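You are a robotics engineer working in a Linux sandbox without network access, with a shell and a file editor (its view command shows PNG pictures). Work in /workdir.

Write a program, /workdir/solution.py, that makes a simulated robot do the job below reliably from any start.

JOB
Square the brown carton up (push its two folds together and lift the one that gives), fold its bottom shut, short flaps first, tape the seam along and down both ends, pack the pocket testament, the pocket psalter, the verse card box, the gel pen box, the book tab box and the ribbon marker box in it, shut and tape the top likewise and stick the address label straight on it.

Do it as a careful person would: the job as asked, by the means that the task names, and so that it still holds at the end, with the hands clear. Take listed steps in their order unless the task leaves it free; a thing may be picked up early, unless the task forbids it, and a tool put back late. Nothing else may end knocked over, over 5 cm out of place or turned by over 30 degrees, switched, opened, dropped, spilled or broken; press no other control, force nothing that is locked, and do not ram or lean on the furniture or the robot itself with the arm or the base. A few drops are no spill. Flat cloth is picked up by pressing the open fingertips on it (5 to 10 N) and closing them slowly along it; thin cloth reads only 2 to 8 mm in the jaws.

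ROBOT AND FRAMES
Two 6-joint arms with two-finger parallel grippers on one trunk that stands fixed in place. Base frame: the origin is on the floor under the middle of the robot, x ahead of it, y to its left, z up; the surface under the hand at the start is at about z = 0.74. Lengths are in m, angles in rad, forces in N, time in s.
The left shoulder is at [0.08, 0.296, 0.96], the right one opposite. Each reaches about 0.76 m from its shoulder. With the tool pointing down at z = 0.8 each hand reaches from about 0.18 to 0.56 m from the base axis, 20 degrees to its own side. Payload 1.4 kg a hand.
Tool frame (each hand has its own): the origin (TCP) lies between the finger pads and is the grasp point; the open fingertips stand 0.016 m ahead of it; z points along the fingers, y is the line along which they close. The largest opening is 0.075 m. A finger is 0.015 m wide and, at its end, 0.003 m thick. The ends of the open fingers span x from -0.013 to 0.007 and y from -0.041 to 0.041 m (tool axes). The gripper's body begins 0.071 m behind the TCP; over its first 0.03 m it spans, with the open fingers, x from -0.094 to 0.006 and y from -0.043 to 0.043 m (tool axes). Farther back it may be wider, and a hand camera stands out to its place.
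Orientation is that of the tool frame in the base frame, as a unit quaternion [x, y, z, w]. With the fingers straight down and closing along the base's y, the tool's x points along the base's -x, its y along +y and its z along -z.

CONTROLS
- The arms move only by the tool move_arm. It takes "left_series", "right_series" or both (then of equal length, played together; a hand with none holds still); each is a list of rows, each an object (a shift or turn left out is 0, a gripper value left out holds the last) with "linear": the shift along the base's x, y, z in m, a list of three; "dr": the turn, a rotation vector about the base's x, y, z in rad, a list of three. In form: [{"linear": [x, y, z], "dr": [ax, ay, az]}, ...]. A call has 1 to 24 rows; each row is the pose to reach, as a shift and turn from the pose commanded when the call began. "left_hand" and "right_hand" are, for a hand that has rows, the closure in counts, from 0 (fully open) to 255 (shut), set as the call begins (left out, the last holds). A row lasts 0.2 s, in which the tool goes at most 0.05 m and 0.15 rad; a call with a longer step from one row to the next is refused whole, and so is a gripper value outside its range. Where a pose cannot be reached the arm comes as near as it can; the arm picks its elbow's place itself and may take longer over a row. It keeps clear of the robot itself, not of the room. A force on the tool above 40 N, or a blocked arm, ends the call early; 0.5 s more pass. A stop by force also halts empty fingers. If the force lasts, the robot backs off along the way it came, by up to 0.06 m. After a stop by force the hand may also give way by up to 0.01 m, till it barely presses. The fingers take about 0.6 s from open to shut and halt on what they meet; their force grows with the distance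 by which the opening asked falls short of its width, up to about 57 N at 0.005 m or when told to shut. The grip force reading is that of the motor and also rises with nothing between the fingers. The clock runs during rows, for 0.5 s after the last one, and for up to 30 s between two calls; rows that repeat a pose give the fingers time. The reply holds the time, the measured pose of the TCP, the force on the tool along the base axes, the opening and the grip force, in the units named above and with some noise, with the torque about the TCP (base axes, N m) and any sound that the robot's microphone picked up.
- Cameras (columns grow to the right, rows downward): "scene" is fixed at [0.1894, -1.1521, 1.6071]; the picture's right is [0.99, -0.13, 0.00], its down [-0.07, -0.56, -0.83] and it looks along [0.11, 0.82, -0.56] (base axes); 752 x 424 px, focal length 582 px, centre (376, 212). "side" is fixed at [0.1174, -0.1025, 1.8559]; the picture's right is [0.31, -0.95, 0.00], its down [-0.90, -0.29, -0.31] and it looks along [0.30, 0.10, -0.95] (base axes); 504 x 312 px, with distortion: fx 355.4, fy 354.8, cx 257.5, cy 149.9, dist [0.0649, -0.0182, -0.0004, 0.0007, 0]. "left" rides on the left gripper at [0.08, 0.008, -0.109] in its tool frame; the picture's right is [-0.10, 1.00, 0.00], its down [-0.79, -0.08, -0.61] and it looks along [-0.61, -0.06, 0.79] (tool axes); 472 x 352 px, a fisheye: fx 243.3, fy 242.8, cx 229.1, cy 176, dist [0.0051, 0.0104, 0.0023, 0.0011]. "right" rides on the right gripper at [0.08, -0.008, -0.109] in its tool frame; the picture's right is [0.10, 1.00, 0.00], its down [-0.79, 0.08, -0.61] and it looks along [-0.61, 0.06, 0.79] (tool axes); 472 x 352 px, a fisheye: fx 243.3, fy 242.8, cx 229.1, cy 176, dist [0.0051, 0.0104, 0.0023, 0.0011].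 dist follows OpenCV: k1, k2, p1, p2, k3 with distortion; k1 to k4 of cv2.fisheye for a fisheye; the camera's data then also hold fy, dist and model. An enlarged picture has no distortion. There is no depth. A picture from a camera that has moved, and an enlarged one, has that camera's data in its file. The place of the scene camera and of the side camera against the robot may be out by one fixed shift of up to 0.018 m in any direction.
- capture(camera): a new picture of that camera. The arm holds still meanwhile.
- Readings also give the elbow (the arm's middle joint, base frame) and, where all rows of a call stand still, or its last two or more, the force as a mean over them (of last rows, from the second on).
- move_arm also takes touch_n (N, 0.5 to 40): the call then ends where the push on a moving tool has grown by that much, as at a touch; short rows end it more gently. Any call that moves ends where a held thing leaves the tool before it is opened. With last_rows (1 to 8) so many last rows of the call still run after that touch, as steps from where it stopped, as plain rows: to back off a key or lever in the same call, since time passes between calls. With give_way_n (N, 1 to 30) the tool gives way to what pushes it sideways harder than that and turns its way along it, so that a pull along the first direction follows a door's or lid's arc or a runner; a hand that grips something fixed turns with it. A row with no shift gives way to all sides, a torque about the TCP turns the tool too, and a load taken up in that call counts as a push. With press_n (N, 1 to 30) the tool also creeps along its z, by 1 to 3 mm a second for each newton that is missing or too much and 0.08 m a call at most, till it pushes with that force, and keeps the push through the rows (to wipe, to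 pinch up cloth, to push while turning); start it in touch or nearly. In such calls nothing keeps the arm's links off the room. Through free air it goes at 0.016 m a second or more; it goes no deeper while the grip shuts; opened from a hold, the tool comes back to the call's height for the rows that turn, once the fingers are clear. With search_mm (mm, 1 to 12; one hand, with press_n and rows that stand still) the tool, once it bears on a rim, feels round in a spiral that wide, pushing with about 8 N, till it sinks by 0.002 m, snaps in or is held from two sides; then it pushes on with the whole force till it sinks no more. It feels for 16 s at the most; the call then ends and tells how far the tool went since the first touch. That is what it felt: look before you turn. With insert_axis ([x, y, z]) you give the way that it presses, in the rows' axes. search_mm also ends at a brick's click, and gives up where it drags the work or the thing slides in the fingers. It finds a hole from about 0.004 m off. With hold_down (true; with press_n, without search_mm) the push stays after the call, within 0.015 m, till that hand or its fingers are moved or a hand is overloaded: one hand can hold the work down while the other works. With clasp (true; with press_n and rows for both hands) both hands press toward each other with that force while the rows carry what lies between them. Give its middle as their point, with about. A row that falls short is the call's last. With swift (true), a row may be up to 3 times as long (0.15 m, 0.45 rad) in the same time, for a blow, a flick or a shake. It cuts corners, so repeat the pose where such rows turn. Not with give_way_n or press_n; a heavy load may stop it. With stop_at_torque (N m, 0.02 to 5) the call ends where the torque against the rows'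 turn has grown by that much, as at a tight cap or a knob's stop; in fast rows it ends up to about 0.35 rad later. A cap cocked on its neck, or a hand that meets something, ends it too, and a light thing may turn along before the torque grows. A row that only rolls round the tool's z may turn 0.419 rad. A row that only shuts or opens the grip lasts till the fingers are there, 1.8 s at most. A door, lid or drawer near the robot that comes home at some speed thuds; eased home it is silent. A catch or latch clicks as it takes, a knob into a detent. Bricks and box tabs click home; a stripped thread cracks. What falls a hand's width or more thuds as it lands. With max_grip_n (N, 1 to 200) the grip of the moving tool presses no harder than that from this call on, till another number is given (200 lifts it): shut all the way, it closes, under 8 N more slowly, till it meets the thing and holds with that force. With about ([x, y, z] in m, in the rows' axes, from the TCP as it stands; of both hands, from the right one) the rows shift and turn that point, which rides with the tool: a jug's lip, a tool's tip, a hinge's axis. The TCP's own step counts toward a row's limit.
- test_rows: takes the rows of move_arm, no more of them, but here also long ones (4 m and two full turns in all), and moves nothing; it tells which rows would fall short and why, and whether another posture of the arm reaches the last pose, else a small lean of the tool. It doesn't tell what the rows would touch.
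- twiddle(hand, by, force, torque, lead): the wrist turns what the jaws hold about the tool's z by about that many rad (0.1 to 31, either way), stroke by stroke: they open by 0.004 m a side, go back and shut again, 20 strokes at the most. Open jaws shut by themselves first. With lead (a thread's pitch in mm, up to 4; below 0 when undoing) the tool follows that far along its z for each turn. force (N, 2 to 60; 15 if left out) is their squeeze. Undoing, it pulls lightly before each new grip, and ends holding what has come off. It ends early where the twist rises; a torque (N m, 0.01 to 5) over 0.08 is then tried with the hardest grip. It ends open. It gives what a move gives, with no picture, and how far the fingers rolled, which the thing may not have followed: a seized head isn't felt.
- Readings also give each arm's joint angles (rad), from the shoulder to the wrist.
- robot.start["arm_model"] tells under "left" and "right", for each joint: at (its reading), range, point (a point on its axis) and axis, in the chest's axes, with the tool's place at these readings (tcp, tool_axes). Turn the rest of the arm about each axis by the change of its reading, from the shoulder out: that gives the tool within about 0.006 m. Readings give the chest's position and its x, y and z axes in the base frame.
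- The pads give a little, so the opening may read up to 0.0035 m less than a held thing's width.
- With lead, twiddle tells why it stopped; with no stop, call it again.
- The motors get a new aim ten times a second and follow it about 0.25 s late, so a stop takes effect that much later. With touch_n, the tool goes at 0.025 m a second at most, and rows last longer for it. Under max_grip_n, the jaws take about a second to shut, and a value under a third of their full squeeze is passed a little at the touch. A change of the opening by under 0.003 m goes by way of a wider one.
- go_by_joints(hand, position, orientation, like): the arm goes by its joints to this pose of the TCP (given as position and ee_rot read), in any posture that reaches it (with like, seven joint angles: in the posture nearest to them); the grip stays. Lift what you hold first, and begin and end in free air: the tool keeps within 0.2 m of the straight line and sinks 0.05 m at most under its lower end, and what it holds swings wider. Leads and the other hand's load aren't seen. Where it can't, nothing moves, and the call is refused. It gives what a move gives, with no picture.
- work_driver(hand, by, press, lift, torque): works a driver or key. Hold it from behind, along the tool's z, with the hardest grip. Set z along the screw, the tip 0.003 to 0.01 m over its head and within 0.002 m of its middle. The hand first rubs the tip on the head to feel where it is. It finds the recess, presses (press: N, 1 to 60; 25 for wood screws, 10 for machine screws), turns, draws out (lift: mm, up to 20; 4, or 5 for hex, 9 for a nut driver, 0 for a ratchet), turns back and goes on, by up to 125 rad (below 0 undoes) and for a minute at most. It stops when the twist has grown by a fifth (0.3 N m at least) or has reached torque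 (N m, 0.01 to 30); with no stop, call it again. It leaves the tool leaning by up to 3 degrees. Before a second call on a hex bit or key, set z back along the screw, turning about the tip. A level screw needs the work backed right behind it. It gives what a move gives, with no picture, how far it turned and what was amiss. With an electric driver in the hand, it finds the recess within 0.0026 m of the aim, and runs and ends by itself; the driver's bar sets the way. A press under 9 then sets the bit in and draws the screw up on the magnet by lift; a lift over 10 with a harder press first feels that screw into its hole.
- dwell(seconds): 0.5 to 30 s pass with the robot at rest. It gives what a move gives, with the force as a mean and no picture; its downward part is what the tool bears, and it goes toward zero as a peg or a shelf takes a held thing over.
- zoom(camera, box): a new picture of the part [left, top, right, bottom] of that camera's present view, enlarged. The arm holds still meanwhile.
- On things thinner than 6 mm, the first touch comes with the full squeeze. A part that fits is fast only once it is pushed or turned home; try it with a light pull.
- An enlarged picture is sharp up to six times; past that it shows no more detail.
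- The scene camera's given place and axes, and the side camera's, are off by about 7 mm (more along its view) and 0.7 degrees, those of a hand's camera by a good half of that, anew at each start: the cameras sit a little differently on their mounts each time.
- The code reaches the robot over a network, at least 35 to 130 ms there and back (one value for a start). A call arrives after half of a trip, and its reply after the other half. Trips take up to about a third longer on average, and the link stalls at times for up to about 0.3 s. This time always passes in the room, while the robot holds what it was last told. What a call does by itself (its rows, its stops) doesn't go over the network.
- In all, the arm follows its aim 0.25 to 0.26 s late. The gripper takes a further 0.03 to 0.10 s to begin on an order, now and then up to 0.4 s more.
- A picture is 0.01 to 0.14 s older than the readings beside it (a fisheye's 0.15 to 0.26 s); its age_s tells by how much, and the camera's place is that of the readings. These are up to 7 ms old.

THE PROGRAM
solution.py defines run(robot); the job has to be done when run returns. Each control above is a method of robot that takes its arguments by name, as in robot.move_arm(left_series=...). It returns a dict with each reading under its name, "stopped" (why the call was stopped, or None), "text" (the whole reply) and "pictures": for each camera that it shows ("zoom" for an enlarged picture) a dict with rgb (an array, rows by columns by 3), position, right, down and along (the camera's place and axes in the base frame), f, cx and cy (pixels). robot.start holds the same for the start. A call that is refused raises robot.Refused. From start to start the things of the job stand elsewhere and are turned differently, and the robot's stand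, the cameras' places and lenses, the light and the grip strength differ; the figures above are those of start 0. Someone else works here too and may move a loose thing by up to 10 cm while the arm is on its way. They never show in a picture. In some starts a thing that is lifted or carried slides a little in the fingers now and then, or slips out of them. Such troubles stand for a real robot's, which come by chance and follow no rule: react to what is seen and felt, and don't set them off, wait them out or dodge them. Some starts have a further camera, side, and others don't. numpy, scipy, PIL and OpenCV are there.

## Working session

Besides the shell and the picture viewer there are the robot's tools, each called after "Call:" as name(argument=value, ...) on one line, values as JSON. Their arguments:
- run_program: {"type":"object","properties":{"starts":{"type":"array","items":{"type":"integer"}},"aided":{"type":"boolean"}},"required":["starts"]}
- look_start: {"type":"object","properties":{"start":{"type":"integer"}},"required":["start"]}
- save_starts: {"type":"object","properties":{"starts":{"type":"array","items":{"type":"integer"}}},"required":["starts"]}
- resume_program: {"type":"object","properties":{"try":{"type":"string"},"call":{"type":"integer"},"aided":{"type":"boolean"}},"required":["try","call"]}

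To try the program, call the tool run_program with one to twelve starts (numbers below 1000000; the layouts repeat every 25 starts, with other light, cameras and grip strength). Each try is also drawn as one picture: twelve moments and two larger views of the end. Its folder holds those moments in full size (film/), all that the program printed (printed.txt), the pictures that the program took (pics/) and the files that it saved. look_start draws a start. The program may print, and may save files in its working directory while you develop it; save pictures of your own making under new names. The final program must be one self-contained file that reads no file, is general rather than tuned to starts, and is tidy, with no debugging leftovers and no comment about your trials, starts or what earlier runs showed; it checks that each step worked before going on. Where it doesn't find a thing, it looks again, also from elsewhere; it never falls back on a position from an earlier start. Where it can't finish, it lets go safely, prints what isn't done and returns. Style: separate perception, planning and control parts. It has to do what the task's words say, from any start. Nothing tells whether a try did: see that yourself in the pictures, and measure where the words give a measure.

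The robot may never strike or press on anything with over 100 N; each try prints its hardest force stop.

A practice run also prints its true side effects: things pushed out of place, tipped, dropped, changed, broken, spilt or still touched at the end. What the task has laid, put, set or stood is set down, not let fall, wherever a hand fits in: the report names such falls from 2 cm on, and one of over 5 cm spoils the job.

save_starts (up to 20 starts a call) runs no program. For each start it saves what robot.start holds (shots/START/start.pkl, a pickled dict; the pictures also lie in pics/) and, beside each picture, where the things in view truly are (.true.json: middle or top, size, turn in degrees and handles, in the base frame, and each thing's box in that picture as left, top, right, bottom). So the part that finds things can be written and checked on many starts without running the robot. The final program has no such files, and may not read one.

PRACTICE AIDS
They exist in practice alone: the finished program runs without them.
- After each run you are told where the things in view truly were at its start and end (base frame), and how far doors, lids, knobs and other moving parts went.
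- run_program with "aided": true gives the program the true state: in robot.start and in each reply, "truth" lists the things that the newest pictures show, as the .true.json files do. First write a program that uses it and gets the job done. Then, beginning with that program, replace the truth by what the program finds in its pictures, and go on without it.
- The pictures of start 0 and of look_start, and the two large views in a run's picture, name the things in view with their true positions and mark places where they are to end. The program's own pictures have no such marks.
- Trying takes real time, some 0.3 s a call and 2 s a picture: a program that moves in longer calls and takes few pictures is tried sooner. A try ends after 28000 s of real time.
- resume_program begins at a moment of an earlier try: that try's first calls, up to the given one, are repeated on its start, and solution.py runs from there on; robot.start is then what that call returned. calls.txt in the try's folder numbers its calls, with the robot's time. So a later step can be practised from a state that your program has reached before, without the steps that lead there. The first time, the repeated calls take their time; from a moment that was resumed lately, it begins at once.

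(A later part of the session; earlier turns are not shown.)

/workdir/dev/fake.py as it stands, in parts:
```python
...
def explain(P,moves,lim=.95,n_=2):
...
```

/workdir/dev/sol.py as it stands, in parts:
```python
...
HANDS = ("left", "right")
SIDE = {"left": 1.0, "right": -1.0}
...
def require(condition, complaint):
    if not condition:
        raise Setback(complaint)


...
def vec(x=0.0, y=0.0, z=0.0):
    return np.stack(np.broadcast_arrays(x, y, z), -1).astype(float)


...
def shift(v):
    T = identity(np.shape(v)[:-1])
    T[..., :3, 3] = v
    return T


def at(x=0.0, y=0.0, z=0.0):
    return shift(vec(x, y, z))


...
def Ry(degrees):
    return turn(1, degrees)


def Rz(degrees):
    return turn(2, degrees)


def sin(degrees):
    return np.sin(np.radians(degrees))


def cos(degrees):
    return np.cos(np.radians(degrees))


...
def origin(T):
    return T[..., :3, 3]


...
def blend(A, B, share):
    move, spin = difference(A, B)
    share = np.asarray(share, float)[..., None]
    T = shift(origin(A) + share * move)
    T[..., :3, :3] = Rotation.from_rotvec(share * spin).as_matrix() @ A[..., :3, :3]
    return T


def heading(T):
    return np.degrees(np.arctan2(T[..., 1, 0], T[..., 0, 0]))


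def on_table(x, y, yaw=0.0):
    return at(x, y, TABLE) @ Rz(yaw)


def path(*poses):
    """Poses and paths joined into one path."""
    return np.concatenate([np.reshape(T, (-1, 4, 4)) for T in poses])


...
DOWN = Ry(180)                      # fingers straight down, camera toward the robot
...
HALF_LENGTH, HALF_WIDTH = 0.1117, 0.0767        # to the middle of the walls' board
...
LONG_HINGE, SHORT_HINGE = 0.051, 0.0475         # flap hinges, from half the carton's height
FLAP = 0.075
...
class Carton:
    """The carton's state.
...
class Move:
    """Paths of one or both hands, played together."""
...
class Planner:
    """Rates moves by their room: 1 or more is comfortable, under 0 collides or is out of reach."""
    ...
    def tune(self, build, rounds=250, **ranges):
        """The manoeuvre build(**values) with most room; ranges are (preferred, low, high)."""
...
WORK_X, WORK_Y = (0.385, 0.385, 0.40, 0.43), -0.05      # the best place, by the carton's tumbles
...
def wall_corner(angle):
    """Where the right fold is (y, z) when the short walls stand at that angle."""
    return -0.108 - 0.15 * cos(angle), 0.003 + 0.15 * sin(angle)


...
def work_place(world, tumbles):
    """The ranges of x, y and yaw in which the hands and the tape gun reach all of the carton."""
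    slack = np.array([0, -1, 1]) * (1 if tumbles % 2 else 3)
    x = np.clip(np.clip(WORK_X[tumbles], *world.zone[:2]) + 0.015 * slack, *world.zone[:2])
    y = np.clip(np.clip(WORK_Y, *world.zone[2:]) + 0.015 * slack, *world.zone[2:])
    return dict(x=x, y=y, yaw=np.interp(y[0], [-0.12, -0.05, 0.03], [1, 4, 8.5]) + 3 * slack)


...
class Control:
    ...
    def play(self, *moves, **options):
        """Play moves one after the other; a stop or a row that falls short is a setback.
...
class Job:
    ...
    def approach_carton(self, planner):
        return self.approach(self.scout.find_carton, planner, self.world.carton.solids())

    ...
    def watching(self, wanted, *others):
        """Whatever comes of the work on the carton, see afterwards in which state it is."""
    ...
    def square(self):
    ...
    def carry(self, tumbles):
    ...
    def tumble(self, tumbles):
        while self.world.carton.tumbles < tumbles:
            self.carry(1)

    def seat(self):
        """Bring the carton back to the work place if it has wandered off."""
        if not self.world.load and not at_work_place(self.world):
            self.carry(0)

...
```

```bash
cd /workdir && sed -n 1,226p src/42_fitting.py
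```

```text
def search(views, model, guess, reach, spin):
    """The pose on the table, near the guess, at which model(pose) best covers its colours."""
    rims = {}
    for solid in model(np.eye(4)):
        if solid.colour:
            u = np.linspace(-1, 1, 5)
            rim = UNIT_DRUM[30::4] if solid.form == "drum" else np.vstack(
                [vec(u, -1, 1), vec(u, 1, 1), vec([-1, 1], 0, 1)])
            inner = place(solid.pose, rim * np.maximum(solid.half - 0.002, 0))
            rims[solid.colour] = np.vstack([rims.get(solid.colour, np.zeros((0, 3))), inner])
    points = np.vstack(list(rims.values()))
    middle = points.mean(0) * (1, 1, 0)
    outward = 0.012 + 0.1 * norm(points - middle).max()

    def pose(trials):
        return guess @ shift(middle + trials * (1, 1, 0)) @ Rz(trials[..., 2]) @ shift(-middle)

    def score(trials):
        total, poses = 0.0, pose(trials)
        for view in views:
            for colour, inner in rims.items():
                outer = inner + outward * unit((inner - inner.mean(0)) * (1, 1, 0))
                vote = (view.shade(colour) - 0.25) * view.clear
                total += (sample(vote, view.project(place(poses, inner))).sum(1)
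                          - 0.5 * sample(view.shade(colour), view.project(place(poses, outer))).sum(1))
        return total

    random, limit = np.random.default_rng(0), np.array([reach, reach, spin])
    trials = random.uniform(-limit, limit, (1 + int(80 * reach), 1000, 3))
    leads = np.vstack(trials)[np.argsort(np.hstack([score(batch) for batch in trials]))[-50:]]
    for spread in (0.015, 0.01, 0.007, 0.005, 0.003, 0.002):
        steps = random.normal(0, spread * np.array([1, 1, 20 / outward]), (15, *leads.shape))
        trials = np.clip([leads, *(leads + steps)], -limit, limit)
        scores = score(np.vstack(trials)).reshape(len(trials), -1)
        leads = trials[scores.argmax(0), np.arange(len(leads))]
    return pose(leads[scores.max(0).argmax()])


# Points of a model's outline, as weights of its corners, with the edges found for them.
Edges = namedtuple("Edges", "weights pixels normals sought")


def all_corners(solids):
    return np.concatenate([corners_of(solid) for solid in solids])


def outline(view, solids, colour):
    """The points at which that colour should end in the view, and the directions out of it."""
    corners = all_corners(solids)
    pixels, basis = view.project(corners), np.eye(len(corners))
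    weights, normals, first = [], [], 0
    for solid in solids:
        own = first + np.arange(len(corners_of(solid)))
        first = own[-1] + 1
        if solid.colour != colour:
            continue
        if solid.form == "sheet":       # its rim is dark, so only the face in view counts
            own = own[4:] if place(inverse(solid.pose), [origin(view.pose)])[0, 2] > 0 else own[:4]
        ring = own[cv2.convexHull(np.float32(pixels[own]), returnPoints=False)[:, 0]]
        for a, b in zip(ring, np.roll(ring, -1)):
            count = int(min(norm(pixels[b] - pixels[a]) / 5 + 0.5, norm(corners[b] - corners[a]) / 0.005))
            share = (np.arange(count)[:, None] + 0.5) / max(count, 1)
            weights.append((1 - share) * basis[a] + share * basis[b])
            normals.append(np.tile(unit(pixels[b] - pixels[a])[::-1] * (1, -1), (count, 1)))
    weights, normals = np.vstack(weights), np.vstack(normals)
    probes = view.project(weights @ corners)[None] + np.array([-5, 2, 4, 7])[:, None, None] * normals
    faces = [s._replace(half=s.half * (1, 1, s.form != "sheet")) for s in solids if s.colour == colour]
    free = (sample(view.mask(faces), probes[2:]).max(0) < 0.5) & (sample(view.clear, probes).min(0) > 0.5)
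    return weights[free], normals[free]


def find_edges(view, solids, reach):
    """Look across the model's outline, up to reach pixels far, for where its colours do end."""
    corners, found, sought = all_corners(solids), [], 0
    across = np.arange(-reach - 4, reach + 4.1, 0.5)
    for colour in {solid.colour for solid in solids} - {None}:
        weights, normals = outline(view, solids, colour)
        if not len(weights):
            continue
        lines = view.project(weights @ corners)[:, None] + across[:, None] * normals[:, None]
        sums = np.cumsum(sample(view.shade(colour), lines), 1)
        drop = (2 * sums[:, 8:-8] - sums[:, 2:-14] - sums[:, 14:-2]) / 6
        rows, best = np.arange(len(lines)), (drop - 0.15 * np.abs(across[8:-8]) / reach).argmax(1)
        window = lines[rows[:, None], best[:, None] + np.arange(2, 16)]
        rgb = sample(view.rgb, window)
        strength = rgb.mean(-1) if colour == "white" else np.ptp(rgb, axis=-1)
        slope = np.maximum(-np.diff(strength), 1e-3)[..., None] ** 2
        pixels = (slope * (window[:, 1:] + window[:, :-1]) / 2).sum(1) / slope.sum(1)
        good = (drop[rows, best] > 0.5) & (sample(view.clear, window).min(1) > 0.5)
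        found.append((weights[good], pixels[good], normals[good]))
        sought += len(lines)
    nothing = (np.zeros((0, len(corners))), np.zeros((0, 2)), np.zeros((0, 2)))
    return Edges(*(np.vstack(column) for column in zip(nothing, *found)), sought)


def misfit(view, edges, corners, pose=None):
    return ((view.project(edges.weights @ corners, pose) - edges.pixels) * edges.normals).sum(1)


def refine(views, model, spread, reaches=(12, 6, 4)):
    """The small changes x for which model(x) fits the edges, and the share of them that agree."""
    x = np.zeros(len(spread))
    for reach in reaches:
        edges = [find_edges(view, model(x), reach) for view in views]

        def residuals(x):
            corners = all_corners(model(x))
            return np.concatenate([misfit(*pair, corners) for pair in zip(views, edges)] + [x / spread])

        fit = least_squares(residuals, x, x_scale=spread, loss="cauchy", f_scale=reach / 4, max_nfev=15)
        x = fit.x
    return x, (np.abs(fit.fun[:-len(x)]) < 3).sum() / max(sum(e.sought for e in edges), 25)


def displacement(views, solids):
    """The small level shift with which the solids fit the views, and how well they then fit."""
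    x, quality = refine(views, lambda x: moved(at(*x), solids), [0.01, 0.01], (20, 10))
    return vec(*x), quality


def nudged(pose, x):
    return pose @ at(x[0], x[1]) @ Rz(x[2])


def locate(views, model, guess, reach, spin):
    """The pose of a rigid thing that lies on the table, and how well it fits (0 to 1)."""
    pose = search(views, model, guess, reach, spin)
    x, quality = refine(views, lambda x: model(nudged(pose, x)), [0.01, 0.01, 5])
    return nudged(pose, x), quality


def coverage(views, solids):
    """The solid angles of the solids' pictures that have their colour, and that have not."""
    areas = np.zeros(2)
    for view in views:
        for colour in {solid.colour for solid in solids} - {None}:
            mask = view.mask([solid for solid in solids if solid.colour == colour]) * view.clear
            right = (mask * view.shade(colour)).sum()
            areas += np.array([right, mask.sum() - right]) / view.focal ** 2
    return areas


def agreement(views, solids):
    return coverage(views, solids) @ (1, -1)


def fit_carton(views, guess, reach):
    """The carton's pose and angles near those guessed, and how well they fit."""
    ground = search(views, lambda ground: replace(guess, ground=ground).solids(), guess.ground, reach, 25)

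    def varied(x):
        carton = replace(guess, ground=nudged(ground, x), wall=guess.wall + x[3])
        return carton.with_upper_flaps(*(carton.upper_flaps + x[4:])) if len(x) > 4 else carton

    spread = [0.01, 0.01, 5, 3] + [2] * 4 * (guess.tumbles % 2)
    x, quality = refine(views, lambda x: varied(x).solids(), spread, (20, 10, 5))
    return varied(x), quality


def fit_hold(views, tool, guess):
    """How the tool holds the gun, and how well that fits."""
    def model(hold):
        return gun_solids(tool @ inverse(gun_grip(*hold)), "card")      # gloss makes the roll pale

    trials = [guess + (pitch, along, 0) for pitch in range(-40, 31, 4) for along in (-0.015, 0, 0.015)]
    hold = max(trials, key=lambda trial: agreement(views, model(trial)))
    x, quality = refine(views, lambda x: model(hold + x), [3, 0.004, 0.002])
    return hold + x, quality


def taped_shares(views, carton):
    """For each part of the strip in view, the share of its length at which tape is seen.

    The glossy tape has no fixed colour, but at both its edges it differs from the card.
    """
    u, mouth, shares = np.linspace(0, 1, 14), carton.mouth, {}
    parts = {"left end": (vec(0, END_WALL, -0.008 - 0.035 * u), vec(y=1)),
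             "seam": (vec(0, (2 * u - 1) * (END_WALL - 0.009), 0), vec(z=1)),
             "right end": (vec(0, -END_WALL, -0.008 - 0.035 * u), vec(y=-1))}
    for name, (line, normal) in parts.items():
        points, taped = place(mouth, line[:, None] + vec(np.linspace(-0.05, 0.05, 51))), []
        for view in views:
            if unit(origin(view.pose) - points.mean((0, 1))) @ rotate(mouth, normal) > 0.4:
                tone = np.log(cv2.blur(sample(view.rgb, view.project(points)), (3, 1)) + 4)
                tone = np.concatenate([np.diff(tone), 0.3 * tone[..., :1]], -1)
                edge = norm(tone[:, 7:] - tone[:, :-7]) > 0.06
                taped.append((edge[:, 24:] & edge[:, :-24]).any(1))
        if taped:
            shares[name] = np.any(taped, 0).mean()
    return shares


def flat_solids(ground):
    """The upper layer of the flat carton, and what sticks out of the lower one."""
    solids = Carton(ground).solids()
    return solids[3:9] + [flap._replace(pose=flap.pose @ at(y=0.033), half=flap.half - vec(y=0.039))
                          for flap in solids[1:3]]


def calibrate(views, guess):
    """Both arms' errors and the flat carton's pose, such that all views of it agree."""
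    spread = np.r_[Arm.ERROR_SPREAD, Arm.ERROR_SPREAD, 0.1, 0.1, 20]

    def unpack(x):
        return {"left": Arm("left", x[:18]), "right": Arm("right", x[18:36])}, nudged(guess, x[36:])

    def residuals(x):
        arms, ground = unpack(x)
        corners = all_corners(flat_solids(ground))
        misfits = np.concatenate([misfit(view, found, corners, view.pose_on(arms[view.hand]))
                                  for view, found in zip(views, edges)])
        return np.r_[0.3 * misfits / (1 + (4 * misfits / reach) ** 2) ** 0.4, x / spread]

    x = np.zeros(len(spread))
    grounds = [search([view], flat_solids, guess, 0.07, 15) for view in views]
    for reach in (25, 14, 7, 4, 3):
        edges = [find_edges(view, flat_solids(ground), reach) for view, ground in zip(views, grounds)]
        x = least_squares(residuals, x, x_scale=spread, max_nfev=8).x
        arms, ground = unpack(x)
        grounds = [ground] * len(views)
        for view in views:
            view.pose = view.pose_on(arms[view.hand])
    corners = all_corners(flat_solids(ground))
    qualities = [(np.abs(misfit(view, found, corners)) < 2).sum() / max(found.sought, 25)
                 for view, found in zip(views, edges)]
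    return arms, ground, np.array(qualities)
```

```bash
cd /workdir && tools/ed <<'E'
sub('30','''    @property
    def upper_flaps(self):''','''    @property
    def loose(self):
        """Whether it is still an open tube, which can be bent out of square."""
        return min(self.bottom) < 25

    @property
    def upper_flaps(self):''')
sub('52',"LIGHT_CLASP if min(carton.bottom) < 80 else","LIGHT_CLASP if carton.loose else")
sub('42',"guess.ground, reach, 25)","guess.ground, reach, 15 + 250 * reach)")
sub('42',"spread = [0.01, 0.01, 5, 3] +","spread = [0.01, 0.01, 5, 5 if guess.loose else 1] +")
sub('52',"def on_short_flap(",'''def plan_true_up(world, overshoot):
    """Pinch the upright short flaps of the skewed carton, and bend it past square for a while."""
    carton = world.carton
    walls = np.r_[np.linspace(carton.wall, 90 + overshoot, 6), 90 + overshoot / 2, 90]
    work = dict(ignore=("carton",))

    def build(x, y, yaw, swing, left_pitch, right_pitch, left_x, right_x):
        def corner(wall):
            return HALF_WIDTH * vec(-sin(wall), cos(wall))

        start = carton.middle @ at(-HALF_WIDTH) @ shift(-corner(carton.wall))
        goal = replace(carton, ground=on_table(x, y, yaw - swing * (walls - 90))).middle
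        middle = path(blend(start, goal[5], np.linspace(0, 1, 6)), goal[6:])
        ways = {hand: middle @ shift(corner(walls) + vec(y=SIDE[hand] * HALF_LENGTH)) @ Rz(walls - 90)
                @ at(HALF_WIDTH + along, 0, SHORT_HINGE + FLAP - 0.016) @ Ry(-pitch) @ DOWN
                for hand, pitch, along in (("left", left_pitch, left_x), ("right", right_pitch, right_x))}

        def hands(part, lift=0.0):
            return {hand: at(z=lift) @ way[part] for hand, way in ways.items()}

        return {"hover": Move(hands(0, 0.055), opening=dict.fromkeys(HANDS, 0.05)),
                "lower": Move(hands(0), 0.02, 1, touch=("carton",)),
                "pinch": Move(hands(0), rest=5, opening=dict.fromkeys(HANDS, 0.0), **work),
                "bend": Move(hands(slice(6)), 0.01, 15, **work),
                "back": Move(hands(slice(6, 8)), 0.01, **work),
                "open": Move(hands(7), rest=3, opening=dict.fromkeys(HANDS, 0.05), **work),
                "free": Move(hands(7, 0.055), 0.02, **work)}

    return Planner(world).tune(build, **work_place(world, 1), swing=(0.7, 0, 1), left_pitch=(20, 0, 38),
                               right_pitch=(20, 0, 38), left_x=(0, -0.035, 0.035), right_x=(0, -0.035, 0.035))


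def on_short_flap(''')
sub('52',"""    def build(slide, left_pitch, right_pitch):
        end = on_table(start[0, 3], start[1, 3] - slide)""","""    def build(y, left_pitch, right_pitch):
        end = on_table(start[0, 3], y)""")
cut('52',"    wanted = float(np.clip(start","def work_place",'''    low, high = world.zone[3] - 0.08, world.zone[3] - 0.01
    return Planner(world).tune(build, y=(np.clip(WORK_Y, low + 0.02, high - 0.02), low, high),
                               left_pitch=(0, 0, 25), right_pitch=(10, 5, 25))


''')
sub('52',"""            y, z = wall_corner(angle)
            return (ground @ at(0, y + 0.043 - back, z + 0.002 + lift)""","""            fold_y, fold_z = wall_corner(angle)
            return (ground @ at(0, fold_y + 0.043 - back, fold_z + 0.002 + lift)""")
sub('70',"""        x, y, _ = origin(world.carton.ground)
        with self.watching(*(Carton(on_table(x, y - plan.values["slide"]), wall=a) for a in (85, 55))):""","""        ground = on_table(origin(world.carton.ground)[0], plan.values["y"])
        with self.watching(Carton(ground, wall=85), Carton(ground, wall=55)):""")
sub('70',"""        with self.watching(wanted):
            self.control""","""        skewed = [replace(state, ground=state.ground @ Rz(skew), wall=90 - skew)
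                  for state in (wanted, world.carton) for skew in (-22, 22) if state.loose]
        with self.watching(wanted, *skewed):
            self.control""")
cut('70',"    def tumble(","    def seat(",'''    def tumble(self, tumbles):
        world = self.world
        if world.carton.tumbles == 0 and world.carton.wall < 77:
            if abs(heading(world.carton.ground)) > 25:
                self.carry(0)
            self.square()
        while world.carton.tumbles < tumbles:
            self.carry(1)
        for _ in range(3):
            skew = 90 - world.carton.wall
            if abs(skew) < 5 or not world.carton.loose:
                return
            plan, moves = self.approach_carton(partial(plan_true_up, overshoot=np.clip(1.5 * skew, -15, 20)))
            with self.watching(replace(world.carton, ground=destination(plan), wall=90)):
                self.control.play(*moves.values())
        require(abs(90 - world.carton.wall) < 7, "the carton is out of square")

''')
sub('70',"""        ground = on_table(*(plan.values[key] for key in ("x", "y", "yaw")))
        wanted = replace(world.carton, ground=ground,""","""        wanted = replace(world.carton, ground=destination(plan),""")
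sub('52',"def at_work_place(",'''def destination(plan):
    return on_table(*(plan.values[key] for key in ("x", "y", "yaw")))


def at_work_place(''')
E
cat > /tmp/c.py <<'E'
import sys;sys.path.insert(0,'/workdir/dev')
from sol import *;import fake,pickle
for s in (3,15,11,17,22):
  for sk in (23,-20):
    W=fake.world(s,s);x,y,_=origin(W.carton.ground);W.zone=(min(x - 0.06, 0.37), x + 0.06, min(y - 0.1,.02), y - 0.01)
    wp=work_place(W,1);W.carton=Carton(on_table(wp['x'][0]+sk/800,wp['y'][0]+sk/800,wp['yaw'][0]+sk),1,90-sk)
    p=plan_true_up(W,np.clip(1.5*sk,-15,20));print(s,sk,'%.2f'%p.room,fake.fmt(p.values),fake.explain(Planner(W),p.moves,min(.9,p.room+.1)))
E
tools/py /tmp/c.py
```

```text
3 23 1.14 x=0.38 y=-0.0687 yaw=3.49 swing=0.685 left_pitch=21.7 right_pitch=13.9 left_x=-0.00837 right_x=0.000838 
3 -20 0.96 x=0.38 y=-0.0687 yaw=3.49 swing=0.685 left_pitch=21.7 right_pitch=13.9 left_x=-0.00837 right_x=0.000838 
15 23 1.65 x=0.385 y=0.0206 yaw=7.94 swing=0.7 left_pitch=20 right_pitch=30.2 left_x=0 right_x=0.00371 
15 -20 1.71 x=0.385 y=0.02 yaw=7.94 swing=0.7 left_pitch=20 right_pitch=20 left_x=0 right_x=0 
11 23 0.97 x=0.385 y=0.0206 yaw=7.94 swing=0.7 left_pitch=20 right_pitch=30.2 left_x=0 right_x=0.00371 
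11 -20 1.42 x=0.385 y=0.02 yaw=7.94 swing=0.7 left_pitch=20 right_pitch=20 left_x=0 right_x=0 
17 23 1.71 x=0.385 y=0.000589 yaw=6.81 swing=0.7 left_pitch=20 right_pitch=30.2 left_x=0 right_x=0.00371 
17 -20 1.71 x=0.385 y=0 yaw=6.81 swing=0.7 left_pitch=20 right_pitch=20 left_x=0 right_x=0 
22 23 0.99 x=0.385 y=-0.068 yaw=3.34 swing=0.663 left_pitch=20.4 right_pitch=20.1 left_x=-0.00382 right_x=0.00125 
22 -20 1.00 x=0.382 y=-0.0686 yaw=3.44 swing=0.685 left_pitch=20.7 right_pitch=20.7 left_x=-0.00837 right_x=-0.00159 
```

```bash
cd /workdir && tools/ed <<'E'
sub('52',"    tumbles: the quarter turns to give it on the way, top away from the robot: -1, 0 or 1.","    tumbles: 1 to give it a quarter turn on the way, top away from the robot, else 0.")
sub('52',"0.006 * abs(tumbles)","0.006 * tumbles")
sub('52',"    dips = np.array([(38, 10, 65), (28, 10, 65)]) + 90 * (tumbles < 0)\n","")
sub('52',"left_dip=dips[0], right_dip=dips[1]","left_dip=(38, 10, 65), right_dip=(28, 10, 65)")
E
tools/sol "src='066_start203',step=2,upto=5,tries=2,shots=('true_up.bend','tack.roll 3','strip.set','strip.press','strip.roll 3','strip_end.down')"
```

```text
(no output)
```

Call:
resume_program(try="066_start203", call=122, aided=true)

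```text
start 203: the program ran to its end; ended at 792 s after 210 calls; force stops 1, the hardest at 59 N; side effects: none; picture: runs/077_start203/film.png
truly, at the start (base frame, m): brown carton middle [0.32, -0.058, 0.742], turned -87.0 degrees; pocket testament middle [0.248, 0.171, 0.752], turned 7.0 degrees; brown carton inside top [0.276, -0.06, 0.818], turned -87.0 degrees; pocket psalter middle [0.243, 0.303, 0.749], turned -29.0 degrees; verse card box middle [0.373, 0.131, 0.752], turned -111.0 degrees; gel pen box middle [0.478, 0.249, 0.751], turned -177.0 degrees; book tab box middle [0.366, 0.241, 0.75], turned 45.0 degrees; ribbon marker box middle [0.595, 0.188, 0.75], turned 12.0 degrees; address label middle [0.255, -0.53, 0.815], turned -88.0 degrees; brown carton left wall middle [0.318, -0.023, 0.748], turned to 2.0 degrees (shut 90.0, open 0.0); brown carton back wall middle [0.329, -0.207, 0.751], turned to 178.0 degrees (shut 90.0, open 0.0); brown carton front bottom flap middle [0.232, -0.063, 0.742], turned to 0.0 degrees (shut 90.0, open 0.0); brown carton left bottom flap middle [0.233, -0.028, 0.748], turned to 0.0 degrees (shut 90.0, open 0.0); brown carton front top flap middle [0.409, -0.052, 0.742], turned to 0.0 degrees (shut 90.0, open 0.0); brown carton left top flap middle [0.403, -0.018, 0.748], turned to 0.0 degrees (shut 90.0, open 0.0); brown carton back bottom flap middle [0.24, -0.212, 0.751], turned to 0.0 degrees (shut 90.0, open 0.0)
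truly, at the end (base frame, m): brown carton middle [0.311, -0.061, 0.866], turned -84.0 degrees; pocket testament middle [0.248, 0.171, 0.752], turned 7.0 degrees; brown carton inside top [0.387, -0.053, 0.911], turned -84.0 degrees; pocket psalter middle [0.243, 0.303, 0.749], turned -29.0 degrees; verse card box middle [0.373, 0.131, 0.752], turned -111.0 degrees; gel pen box middle [0.478, 0.249, 0.751], turned -177.0 degrees; book tab box middle [0.366, 0.241, 0.75], turned 45.0 degrees; ribbon marker box middle [0.595, 0.188, 0.75], turned 12.0 degrees; address label middle [0.255, -0.53, 0.815], turned -88.0 degrees; brown carton left bottom flap middle [0.379, 0.017, 0.913], turned to 90.0 degrees (shut 90.0, open 0.0); brown carton right bottom flap middle [0.396, -0.129, 0.913], turned to 90.6 degrees (shut 90.0, open 0.0); brown carton front bottom flap middle [0.349, -0.057, 0.917], turned to 90.3 degrees (shut 90.0, open 0.0); brown carton left wall middle [0.376, 0.055, 0.866], turned to 87.7 degrees (shut 90.0, open 0.0); brown carton right wall middle [0.399, -0.167, 0.866], turned to 87.7 degrees (shut 90.0, open 0.0); brown carton back bottom flap middle [0.426, -0.055, 0.917], turned to 90.1 degrees (shut 90.0, open 0.0); brown carton back wall middle [0.464, -0.051, 0.866], turned to 92.3 degrees (shut 90.0, open 0.0)
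truly, parts that move: brown carton left wall turns from 90 (shut) to 0 (open) degrees: 2 at the start, 2 to 107.8 on the way, 87.7 at the end; brown carton back wall turns from 90 (shut) to 0 (open) degrees: 178 at the start, 72.2 to 178 on the way, 92.3 at the end; brown carton front bottom flap turns from 90 (shut) to 0 (open) degrees: 0 at the start, 0 to 90.4 on the way, 90.3 at the end; brown carton left bottom flap turns from 90 (shut) to 0 (open) degrees: 0 at the start, 0 to 147.3 on the way, 90 at the end; brown carton front top flap turns from 90 (shut) to 0 (open) degrees: 0 at the start, -1.7 to 0.1 on the way, -1.3 at the end; brown carton left top flap turns from 90 (shut) to 0 (open) degrees: 0 at the start, 0 to 1.2 on the way, 1.1 at the end; brown carton back bottom flap turns from 90 (shut) to 0 (open) degrees: 0 at the start, 0 to 90.4 on the way, 90.1 at the end; brown carton right bottom flap turns from 90 (shut) to 0 (open) degrees: -0 at the start, -0 to 153.2 on the way, 90.6 at the end
```

```bash
cd /workdir; sed 's/carton\[[^]]*\]//;s/  */ /g' runs/077_start203/log.txt | grep -v "flaps\.\|carry\.[ncf]\|_gun\.\|^ plan" | cut -c1-150
```

```text
== step 2 call 122 265s cpu 0 stand it bottom up
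 *130 stayed True q 0.56@4 0s
 #134 carry.turn l:e[-3 6 -6] F[-6 7 3] r:e[-1 -6 -6] F[-8 -4 3] | y-83.0 t90 lw=82
 #135 carry.land l:e[-1 2 -2] F[-2 2 1] r:e[-1 -2 -2] F[-2 -1 1] | y-71.0 t90 lw=71
 *145 find_carton 412,-40,18 t1 w72 3/0/-1/2 true -1,1,-1 t1 w71 0/0/0/-0 q 0.69 0.23 0.24 0.68 0.12 0.05 5s
 *151 stayed True q 0.60@4 0s
 #152 true_up.lower l:e[-1 -1 -1] F[ 2 -3 2] r:e[-1 0 -2] F[7 3 2] | y-71.0 t90 lw=71
 #153 true_up.pinch l:e[-2 2 0] F[-4 4 0] r:e[-1 -1 -2] F[6 1 1] | y-70.0 t90 lw=71
 #155 true_up.bend l:e[-2 2 0] F[ 2 -1 2] r:e[ 2 -2 0] F[3 0 0] | y-98.0 t89 lw=108
 #157 true_up.back l:e[1 2 0] F[ 6 -5 3] r:e[ 0 -2 0] F[-4 -1 0] | y-86.0 t89
 #158 true_up.open l:e[0 0 1] F[ 2 -1 1] r:e[ 0 -2 0] F[1 0 0] | y-86.0 t90
 #159 true_up.free l:e[0 0 0] F[-6 6 -5] r:e[ 0 -1 0] F[-5 -2 -4] | y-86.0 t90
 *165 find_carton 391,-70,4 t1 w90 1/1/-6/2 true 1,-2,0 t1 w90 0/0/1/1 q 0.70 0.45 2s
== step 3 call 165 372s cpu 17 fold the bottom
 *171 stayed True q 0.72@2 0s
 *187 find_carton 388,-67,2 t1 w88 54/49/83/86 true 2,-4,0 t1 w88 52/52/89/91 q 0.78 0.51 0.60 0.68 0.52 3s
== step 4 call 187 434s cpu 23 tape the bottom
 *190 find_gun home 2,-2,0 true -1,-9,-1 q 0.69 0s
 *193 stayed True q 0.75@2 0s
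 #195 None r:e[0 1 0] F[1 0 0] w=0.0222 | y-88.0 t90 bb=52 fb=52 gun[0.356, -0.388, 0.769] y0.0 t0
 #198 None r:e[ -8 1 -19] F[ 1 -1 -1] w=0.022 ROLL[ 127 -382 -164] t-1 d[6 6 4] | y-88.0 t90 bb=52 fb=52
 *206 find_hold 144 -3 -0 true [-6. -1. -3.] tilt 89/92 yaw 91/98.0 q 0.77@11 0.82@14 0.95 1s
 *210 stayed False q 0.87@9 0s
 *217 find_carton 387,-60,2 t1 w88 55/49/82/85 true 1,2,0 t1 w88 52/52/89/91 q 0.91 1s
 #219 tack.hold l:e[ 13 -21 21] F[-2 3 22] ROLL[ -6 -602 289] t-32 d[2 3 6] | y-88.0 t90
 #221 tack.near r:e[ -3 -4 -15] F[2 0 1] ROLL[ 1 1 60] t45 d[5 1 2] | y-88.0 t90
 #222 tack.touch r:e[-1 -1 -3] F[1 0 2] ROLL[-1 -3 9] t44 d[5 2 3] R | y-88.0 t90
 #223 tack.press r:e[ 8 11 26] F[-1 0 8] ROLL[ 0 -5 3] t44 d[5 3 8] | y-88.0 t90
 #224 tack.roll 0 r:e[ 9 13 28] F[ 1 -1 10] ROLL[2 0 2] t45 d[5 3 8] | y-88.0 t90
 #225 tack.roll 1 r:e[ 2 16 20] F[1 1 9] ROLL[ -5 -28 2] t46 d[4 6 8] R | y-88.0 t90
 #226 tack.roll 2 r:e[-2 18 16] F[1 1 7] ROLL[ -4 -64 3] t46 d[4 5 7] R | y-88.0 t90
 #227 tack.roll 3 r:e[-4 20 14] F[-2 4 2] ROLL[ -2 -101 2] t46 d[5 6 7] R | y-88.0 t90
 #229 tack.over r:e[ 4 -8 -12] F[-2 6 -8] ROLL[ 1 -137 1] t57 d[7 1 2] R | y-88.0 t90
 #230 tack.hover l:e[ 0 -2 -2] F[-1 1 -4] ROLL[ 2 -137 1] t57 d[8 1 2] | y-88.0 t90
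 #233 strip_end.round r:e[ 3 -8 -11] F[ 0 -1 -1] l:e[-2 0 2] F[0 1 2] ROLL[ 0 -137 -21] t57 d[8 1 2] | y-88.0 t90
 #234 strip_end.near r:e[ 5 -9 -12] F[ 2 -6 -2] l:e[-1 0 0] F[-4 2 0] ROLL[ 4 -130 -25] t56 d[ 8 -1 2] R | y-86.0 t90
 #235 strip_end.meet r:e[ 9 -17 -15] F[ 1 -6 -3] l:e[-1 3 -2] F[0 4 1] ROLL[ 2 -127 -22] t56 d[ 9 -2 1] | y-86.0 t90
 #236 strip_end.set r:e[ 14 -24 -22] F[ 1 -1 -7] l:e[-1 5 -5] F[1 4 0] ROLL[ -4 -124 -15] t57 d[11 -4 0] R | y-85.0 t90
 #237 strip_end.press r:e[ 19 -30 -28] F[ 2 -10 -4] l:e[ 0 6 -8] F[-3 9 -2] ROLL[ -2 -119 -12] t58 d[12 -6 -2] | y-85.0 t90
 #238 strip_end.down r:e[ 20 -32 -23] F[ 0 -9 -3] l:e[ 0 6 -8] F[-1 6 -2] ROLL[ 4 -119 -51] t57 d[13 -6 -1] R | y-85.0 t90
 #240 strip_end.cut r:e[ 14 -28 -9] F[ 0 -7 -4] l:e[ 1 4 -4] F[1 4 3] ROLL[ 17 -124 -51] t31 d[11 -4 1] S | y-85.0 t90
 #241 strip_end.off r:e[ -2 -7 -11] F[-3 4 -8] l:e[1 0 0] F[-1 0 0] ROLL[ 1 -165 -51] t35 d[9 1 1] | y-86.0 t90
 #242 strip_end.up r:e[ 2 -8 -11] F[-2 4 -8] ROLL[ 1 -159 28] t45 d[9 0 1] | y-86.0 t90
 *250 find_carton 391,-56,3 t1 w88 91/144/84/85 true 0,2,0 t1 w88 90/90/90/91 q 0.89 0.86 0.89 0.89 0.89 4s
 *257 find_hold 147 -4 -16 true [ 3. -0. -4.] tilt 88/92 yaw 99/100.0 q 0.84@4 0.87@6 0.75 1s
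 *261 stayed True q 0.56@2 0s
 #262 strip.hold l:e[ 39 -34 65] F[ 0 0 16] ROLL[ -28 -608 290] t-30 d[-4 8 1] | y-86.0 t90
 #264 strip.near r:e[ -8 -7 -15] F[-1 -5 -6] ROLL[ -3 147 -44] t13 d[-6 2 4] | y-86.0 t90
 #265 strip.meet r:e[-5 9 -7] F[ -1 -1 -10] ROLL[ 4 115 -47] t12 d[-8 6 5] | y-86.0 t90
 #266 strip.set r:e[-3 32 1] F[ 2 11 0] ROLL[ 6 108 -46] t13 d[-8 9 6] R | y-86.0 t90
 #268 strip.up r:e[-2 33 5] F[-2 1 -6] ROLL[ 8 106 -5] t13 d[-8 9 7] RR | y-86.0 t90
 #269 strip.crest r:e[ -6 -7 -16] F[2 7 3] ROLL[ 0 86 20] t13 d[-7 5 4] | y-86.0 t90
 #270 strip.touch r:e[-4 -2 -5] F[ 0 -1 -2] ROLL[-8 79 7] t12 d[-5 4 6] R | y-86.0 t90
 #271 strip.press r:e[12 12 24] F[-3 -2 8] ROLL[-4 76 2] t11 d[-5 7 9] | y-86.0 t90
 #273 strip.roll 0 r:e[13 13 27] F[-1 -1 15] ROLL[ 1 78 1] t12 d[-4 5 10] | y-86.0 t90
 #274 strip.roll 1 r:e[20 26 36] F[ 0 3 10] ROLL[-4 26 0] t25 d[-3 8 11] R | y-86.0 t90
 #275 strip.roll 2 r:e[14 17 31] F[-1 2 7] ROLL[ -9 -41 1] t36 d[-4 6 10] RRR | y-86.0 t90
 #276 strip.roll 3 r:e[-6 22 12] F[-2 4 2] ROLL[ -10 -112 1] t47 d[-4 5 8] R | y-86.0 t90
 #278 strip.over r:e[ 3 -8 -12] F[-2 7 -7] ROLL[ 0 -159 -2] t57 d[-1 -1 3] SR | y-86.0 t90
 #279 strip.hover l:e[0 1 1] F[ 1 -2 -3] ROLL[ 0 -159 -3] t56 d[-1 -1 2] | y-86.0 t90
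 #282 strip_end.round r:e[ 4 -6 -9] F[ 0 -3 -3] l:e[-1 -1 2] F[0 0 2] ROLL[ 1 -135 -18] t57 d[ 0 -2 2] | y-86.0 t90
 #283 strip_end.near r:e[ 5 -9 -10] F[-1 1 -8] l:e[-2 0 1] F[-5 1 1] ROLL[ 4 -129 -22] t56 d[-1 -2 3] | y-85.0 t90
 #284 strip_end.meet r:e[ 10 -17 -14] F[ 2 -7 -2] l:e[-2 2 -2] F[-6 3 0] ROLL[ 2 -126 -21] t57 d[ 0 -3 1] | y-84.0 t90
 #285 strip_end.set r:e[ 15 -25 -20] F[ 3 -7 -5] l:e[-2 4 -6] F[-3 5 1] ROLL[ -1 -124 -15] t57 d[ 2 -4 1] R | y-84.0 t90
 #286 strip_end.press r:e[ 20 -30 -24] F[-2 -2 -7] l:e[-1 7 -9] F[-4 7 -1] ROLL[ -4 -119 -10] t58 d[ 4 -6 -1] | y-84.0 t90
 #287 strip_end.down r:e[ 21 -32 -20] F[ 0 -10 -2] l:e[-1 7 -9] F[-4 8 0] ROLL[ 2 -118 -52] t56 d[ 4 -7 -1] R | y-84.0 t90
 #289 strip_end.cut r:e[ 15 -27 -8] F[ 0 -9 -4] l:e[-1 4 -5] F[2 7 3] ROLL[ 17 -124 -50] t31 d[ 1 -6 1] S | y-84.0 t90
 #290 strip_end.off r:e[ -1 -6 -10] F[-3 4 -8] l:e[1 0 0] F[-1 0 -1] ROLL[ 3 -165 -50] t35 d[0 0 3] | y-84.0 t90
 #291 strip_end.up r:e[ 2 -8 -10] F[-2 6 -9] ROLL[ 2 -160 29] t45 d[0 0 2] | y-84.0 t90
 *299 find_carton 395,-50,5 t1 w88 91/144/83/85 true 1,2,-1 t1 w88 90/90/90/91 q 0.92 0.93 0.93 0.93 0.93 3s
 *299 bare_parts set() q l=1 s=1 0s
 *306 find_hold 147 -4 -17 true [ 3. -0. -4.] tilt 89/89 yaw 94/95.0 q 0.80@3 0.85@5 0.69 0s
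 #310 None r:e[-3 1 -8] F[-2 2 -2] w=0.0219 ROLL[ 74 -398 -167] t-1 d[-4 5 5] | y-84.0 t90
tape the bottom: stopped in row 16 (right hand): the force on the tool passed its limit at 59 N (the readings are from after the stop); the commanded 
 *322 find_hold 118 -14 -5 true [ 1. 3. -2.] tilt 69/69 yaw 56/56.0 q 0.78@3 0.86@5 0.31 0s
 #326 None r:e[ 1 -2 5] F[ 0 -1 4] w=0.0222 ROLL[ 91 -410 -149] t-4 d[-45 5 -5] | y-84.0 t90
tape the bottom: stopped in row 21 (right hand): the held thing left the tool; the commanded pose is now the measured one
 #329 None r:e[1 0 1] F[0 0 0] w=0.0751 | y-84.0 t90 gun[0.363, -0.401, 0.789] y-73.0 t90
FAIL gave up
```

```bash
cd /workdir && grep -H "find_hold" runs/06[56]*/log.txt | cut -c6-110; grep "_gun\." runs/077_start203/log.txt | sed 's/carton\[[^]]*\]//;s/  */ /g' | cut -c1-150; grep "plan put" runs/077_start203/log.txt; tools/v 3 600 'v0[1-6]*' 203 077
```

```text
065_start111/log.txt:  *186 find_hold 161 10 -25 true [13.  1.  3.] tilt 87/92 yaw 100/97.0 q 0.27 0s
065_start111/log.txt:  *214 find_hold 162 10 -25 true [12. -1.  3.] tilt 90/88 yaw 94/90.0 q 0.30 0s
065_start111/log.txt:  *246 find_hold 157 6 -20 true [9. 4. 2.] tilt 85/84 yaw 97/95.0 q 0.30 0s
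065_start111/log.txt:  ?525 find_hold 148 0 0 true [-8.  6. -4.] tilt 89/91 yaw 84/87.0 q 0.08 0s
065_start111/log.txt:  ?533 find_hold 148 0 0 true [-7.  6. -4.] tilt 89/91 yaw 84/87.0 q 0.09 0s
065_start111/log.txt:  ?541 find_hold 148 0 0 true [-7.  6. -4.] tilt 89/91 yaw 84/87.0 q 0.09 0s
065_start115/log.txt:  *191 find_hold 161 6 -16 true [ 8.  2. -1.] tilt 90/90 yaw 94/93.0 q 0.31 0s
065_start115/log.txt:  *220 find_hold 162 6 -15 true [ 6.  0. -1.] tilt 90/90 yaw 94/93.0 q 0.30 0s
065_start115/log.txt:  *253 find_hold 158 23 -15 true [12. -9. 12.] tilt 87/88 yaw 98/101.0 q 0.23 0s
065_start115/log.txt:  *528 find_hold 146 7 -14 true [ 7.  2. -2.] tilt 88/88 yaw 87/87.0 q 0.32 0s
065_start115/log.txt:  *557 find_hold 147 7 -12 true [ 5.  2. -1.] tilt 90/90 yaw 92/92.0 q 0.31 0s
065_start115/log.txt:  *590 find_hold 145 7 -12 true [ 5.  1. -1.] tilt 88/88 yaw 89/89.0 q 0.32 0s
066_start204/log.txt:  *187 find_hold 149 2 -10 true [ 1.  5. -7.] tilt 87/93 yaw 138/137.0 q 0.36 0s
066_start204/log.txt:  *222 find_hold 148 1 -4 true [  4.   1. -10.] tilt 89/88 yaw 130/130.0 q 0.27 0s
066_start204/log.txt:  *262 find_hold 147 -1 -1 true [  4.  -1. -11.] tilt 89/89 yaw 132/133.0 q 0.26 0s
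066_start204/log.txt:  *303 find_hold 146 7 -2 true [ 8. -1. -3.] tilt 89/91 yaw 125/140.0 q 0.24 0s
066_start204/log.txt:  *339 find_hold 145 8 -3 true [ 8. -0. -2.] tilt 89/91 yaw 130/140.0 q 0.26 0s
066_start210/log.txt:  *209 find_hold 155 3 -14 true [ 3.  4. -2.] tilt 85/94 yaw 142/142.0 q 0.49 0s
066_start210/log.txt:  *244 find_hold 156 2 -15 true [ 4.  2. -3.] tilt 90/89 yaw 135/134.0 q 0.48 0s
066_start210/log.txt:  *286 find_hold 151 -0 -14 true [ 5.  2. -3.] tilt 85/85 yaw 122/121.0 q 0.49 0s
066_start210/log.txt:  ?300 find_hold 151 -0 -14 true [ 5. -4.  2.] tilt 53/53 yaw -44/-42.0 q 1s
066_start210/log.txt:  ?302 find_hold 151 -0 -14 true [ 4. -4.  2.] tilt 53/53 yaw -44/-42.0 q 1s
066_start211/log.txt:  *233 find_hold 158 10 -18 true [7. 7. 3.] tilt 86/94 yaw 142/141.0 q 0.62 0s
066_start211/log.txt:  *268 find_hold 159 11 -18 true [6. 6. 3.] tilt 89/90 yaw 149/146.0 q 0.70 0s
066_start211/log.txt:  *302 find_hold 159 10 -17 true [6. 5. 3.] tilt 90/89 yaw 147/144.0 q 0.71 0s
066_start211/log.txt:  *340 find_hold 161 11 -16 true [7. 5. 4.] tilt 89/91 yaw 151/151.0 q 0.58 0s
066_start218/log.txt:  *215 find_hold 153 5 -15 true [ 4.  6. -2.] tilt 87/93 yaw 137/137.0 q 0.44 1s
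066_start218/log.txt:  *250 find_hold 153 4 -15 true [ 5.  3. -3.] tilt 90/89 yaw 131/130.0 q 0.43 0s
066_start218/log.txt:  *291 find_hold 153 3 -15 true [ 4.  3. -3.] tilt 89/89 yaw 131/130.0 q 0.39 0s
066_start218/log.txt:  *332 find_hold 153 2 -15 true [ 4.  3. -3.] tilt 89/89 yaw 130/129.0 q 0.39 0s
066_start218/log.txt:  *373 find_hold 153 2 -17 true [ 5.  3. -3.] tilt 89/89 yaw 131/130.0 q 0.41 0s
 #194 take_gun.lower r:e[0 1 1] F[-3 2 1] | y-88.0 t90 bb=52 fb=52 gun[0.356, -0.388, 0.769] y1.0 t0
 #197 take_gun.swivel r:e[ -7 1 -19] F[ 0 -1 0] ROLL[ 127 -382 -164] t-1 d[6 6 4] | y-88.0 t90 bb=52 fb=52
 #199 take_gun.lift r:e[ -6 2 -19] F[ 1 0 -8] ROLL[ 118 -376 -118] t0 d[7 5 2] | y-88.0 t90 bb=52 fb=52
 #309 put_gun.land r:e[-3 2 -8] F[-2 -1 2] ROLL[ 74 -397 -168] t-1 d[-4 4 5] | y-84.0 t90
 #312 put_gun.swivel r:e[ 5 -2 21] F[2 0 7] ROLL[-411 -357 -221] t21 d[204 4 37] | y-84.0 t90
 #325 put_gun.land r:e[ 1 -2 5] F[ 1 -1 5] ROLL[ 91 -410 -149] t-4 d[-45 5 -5] | y-84.0 t90
 #327 put_gun.swivel r:e[ 61 -10 147] F[-3 1 -2] ROLL[-169 -405 -258] t-3 d[85 6 -6] | y-84.0 t90
 plan put_gun 1.50 0.3s pitch=-20.7 rear=68.3 slide=-0.0235 lag=1 
 plan put_gun 1.42 0.3s pitch=-20.7 rear=65.8 slide=-0.0179 lag=1 ls: cannot access '/workdir/runs/077_start203/v02_tack.roll': No such file or directory
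ls: cannot access '3.png': No such file or directory
ls: cannot access '/workdir/runs/077_start203/v06_strip.roll': No such file or directory
ls: cannot access '3.png': No such file or directory
```

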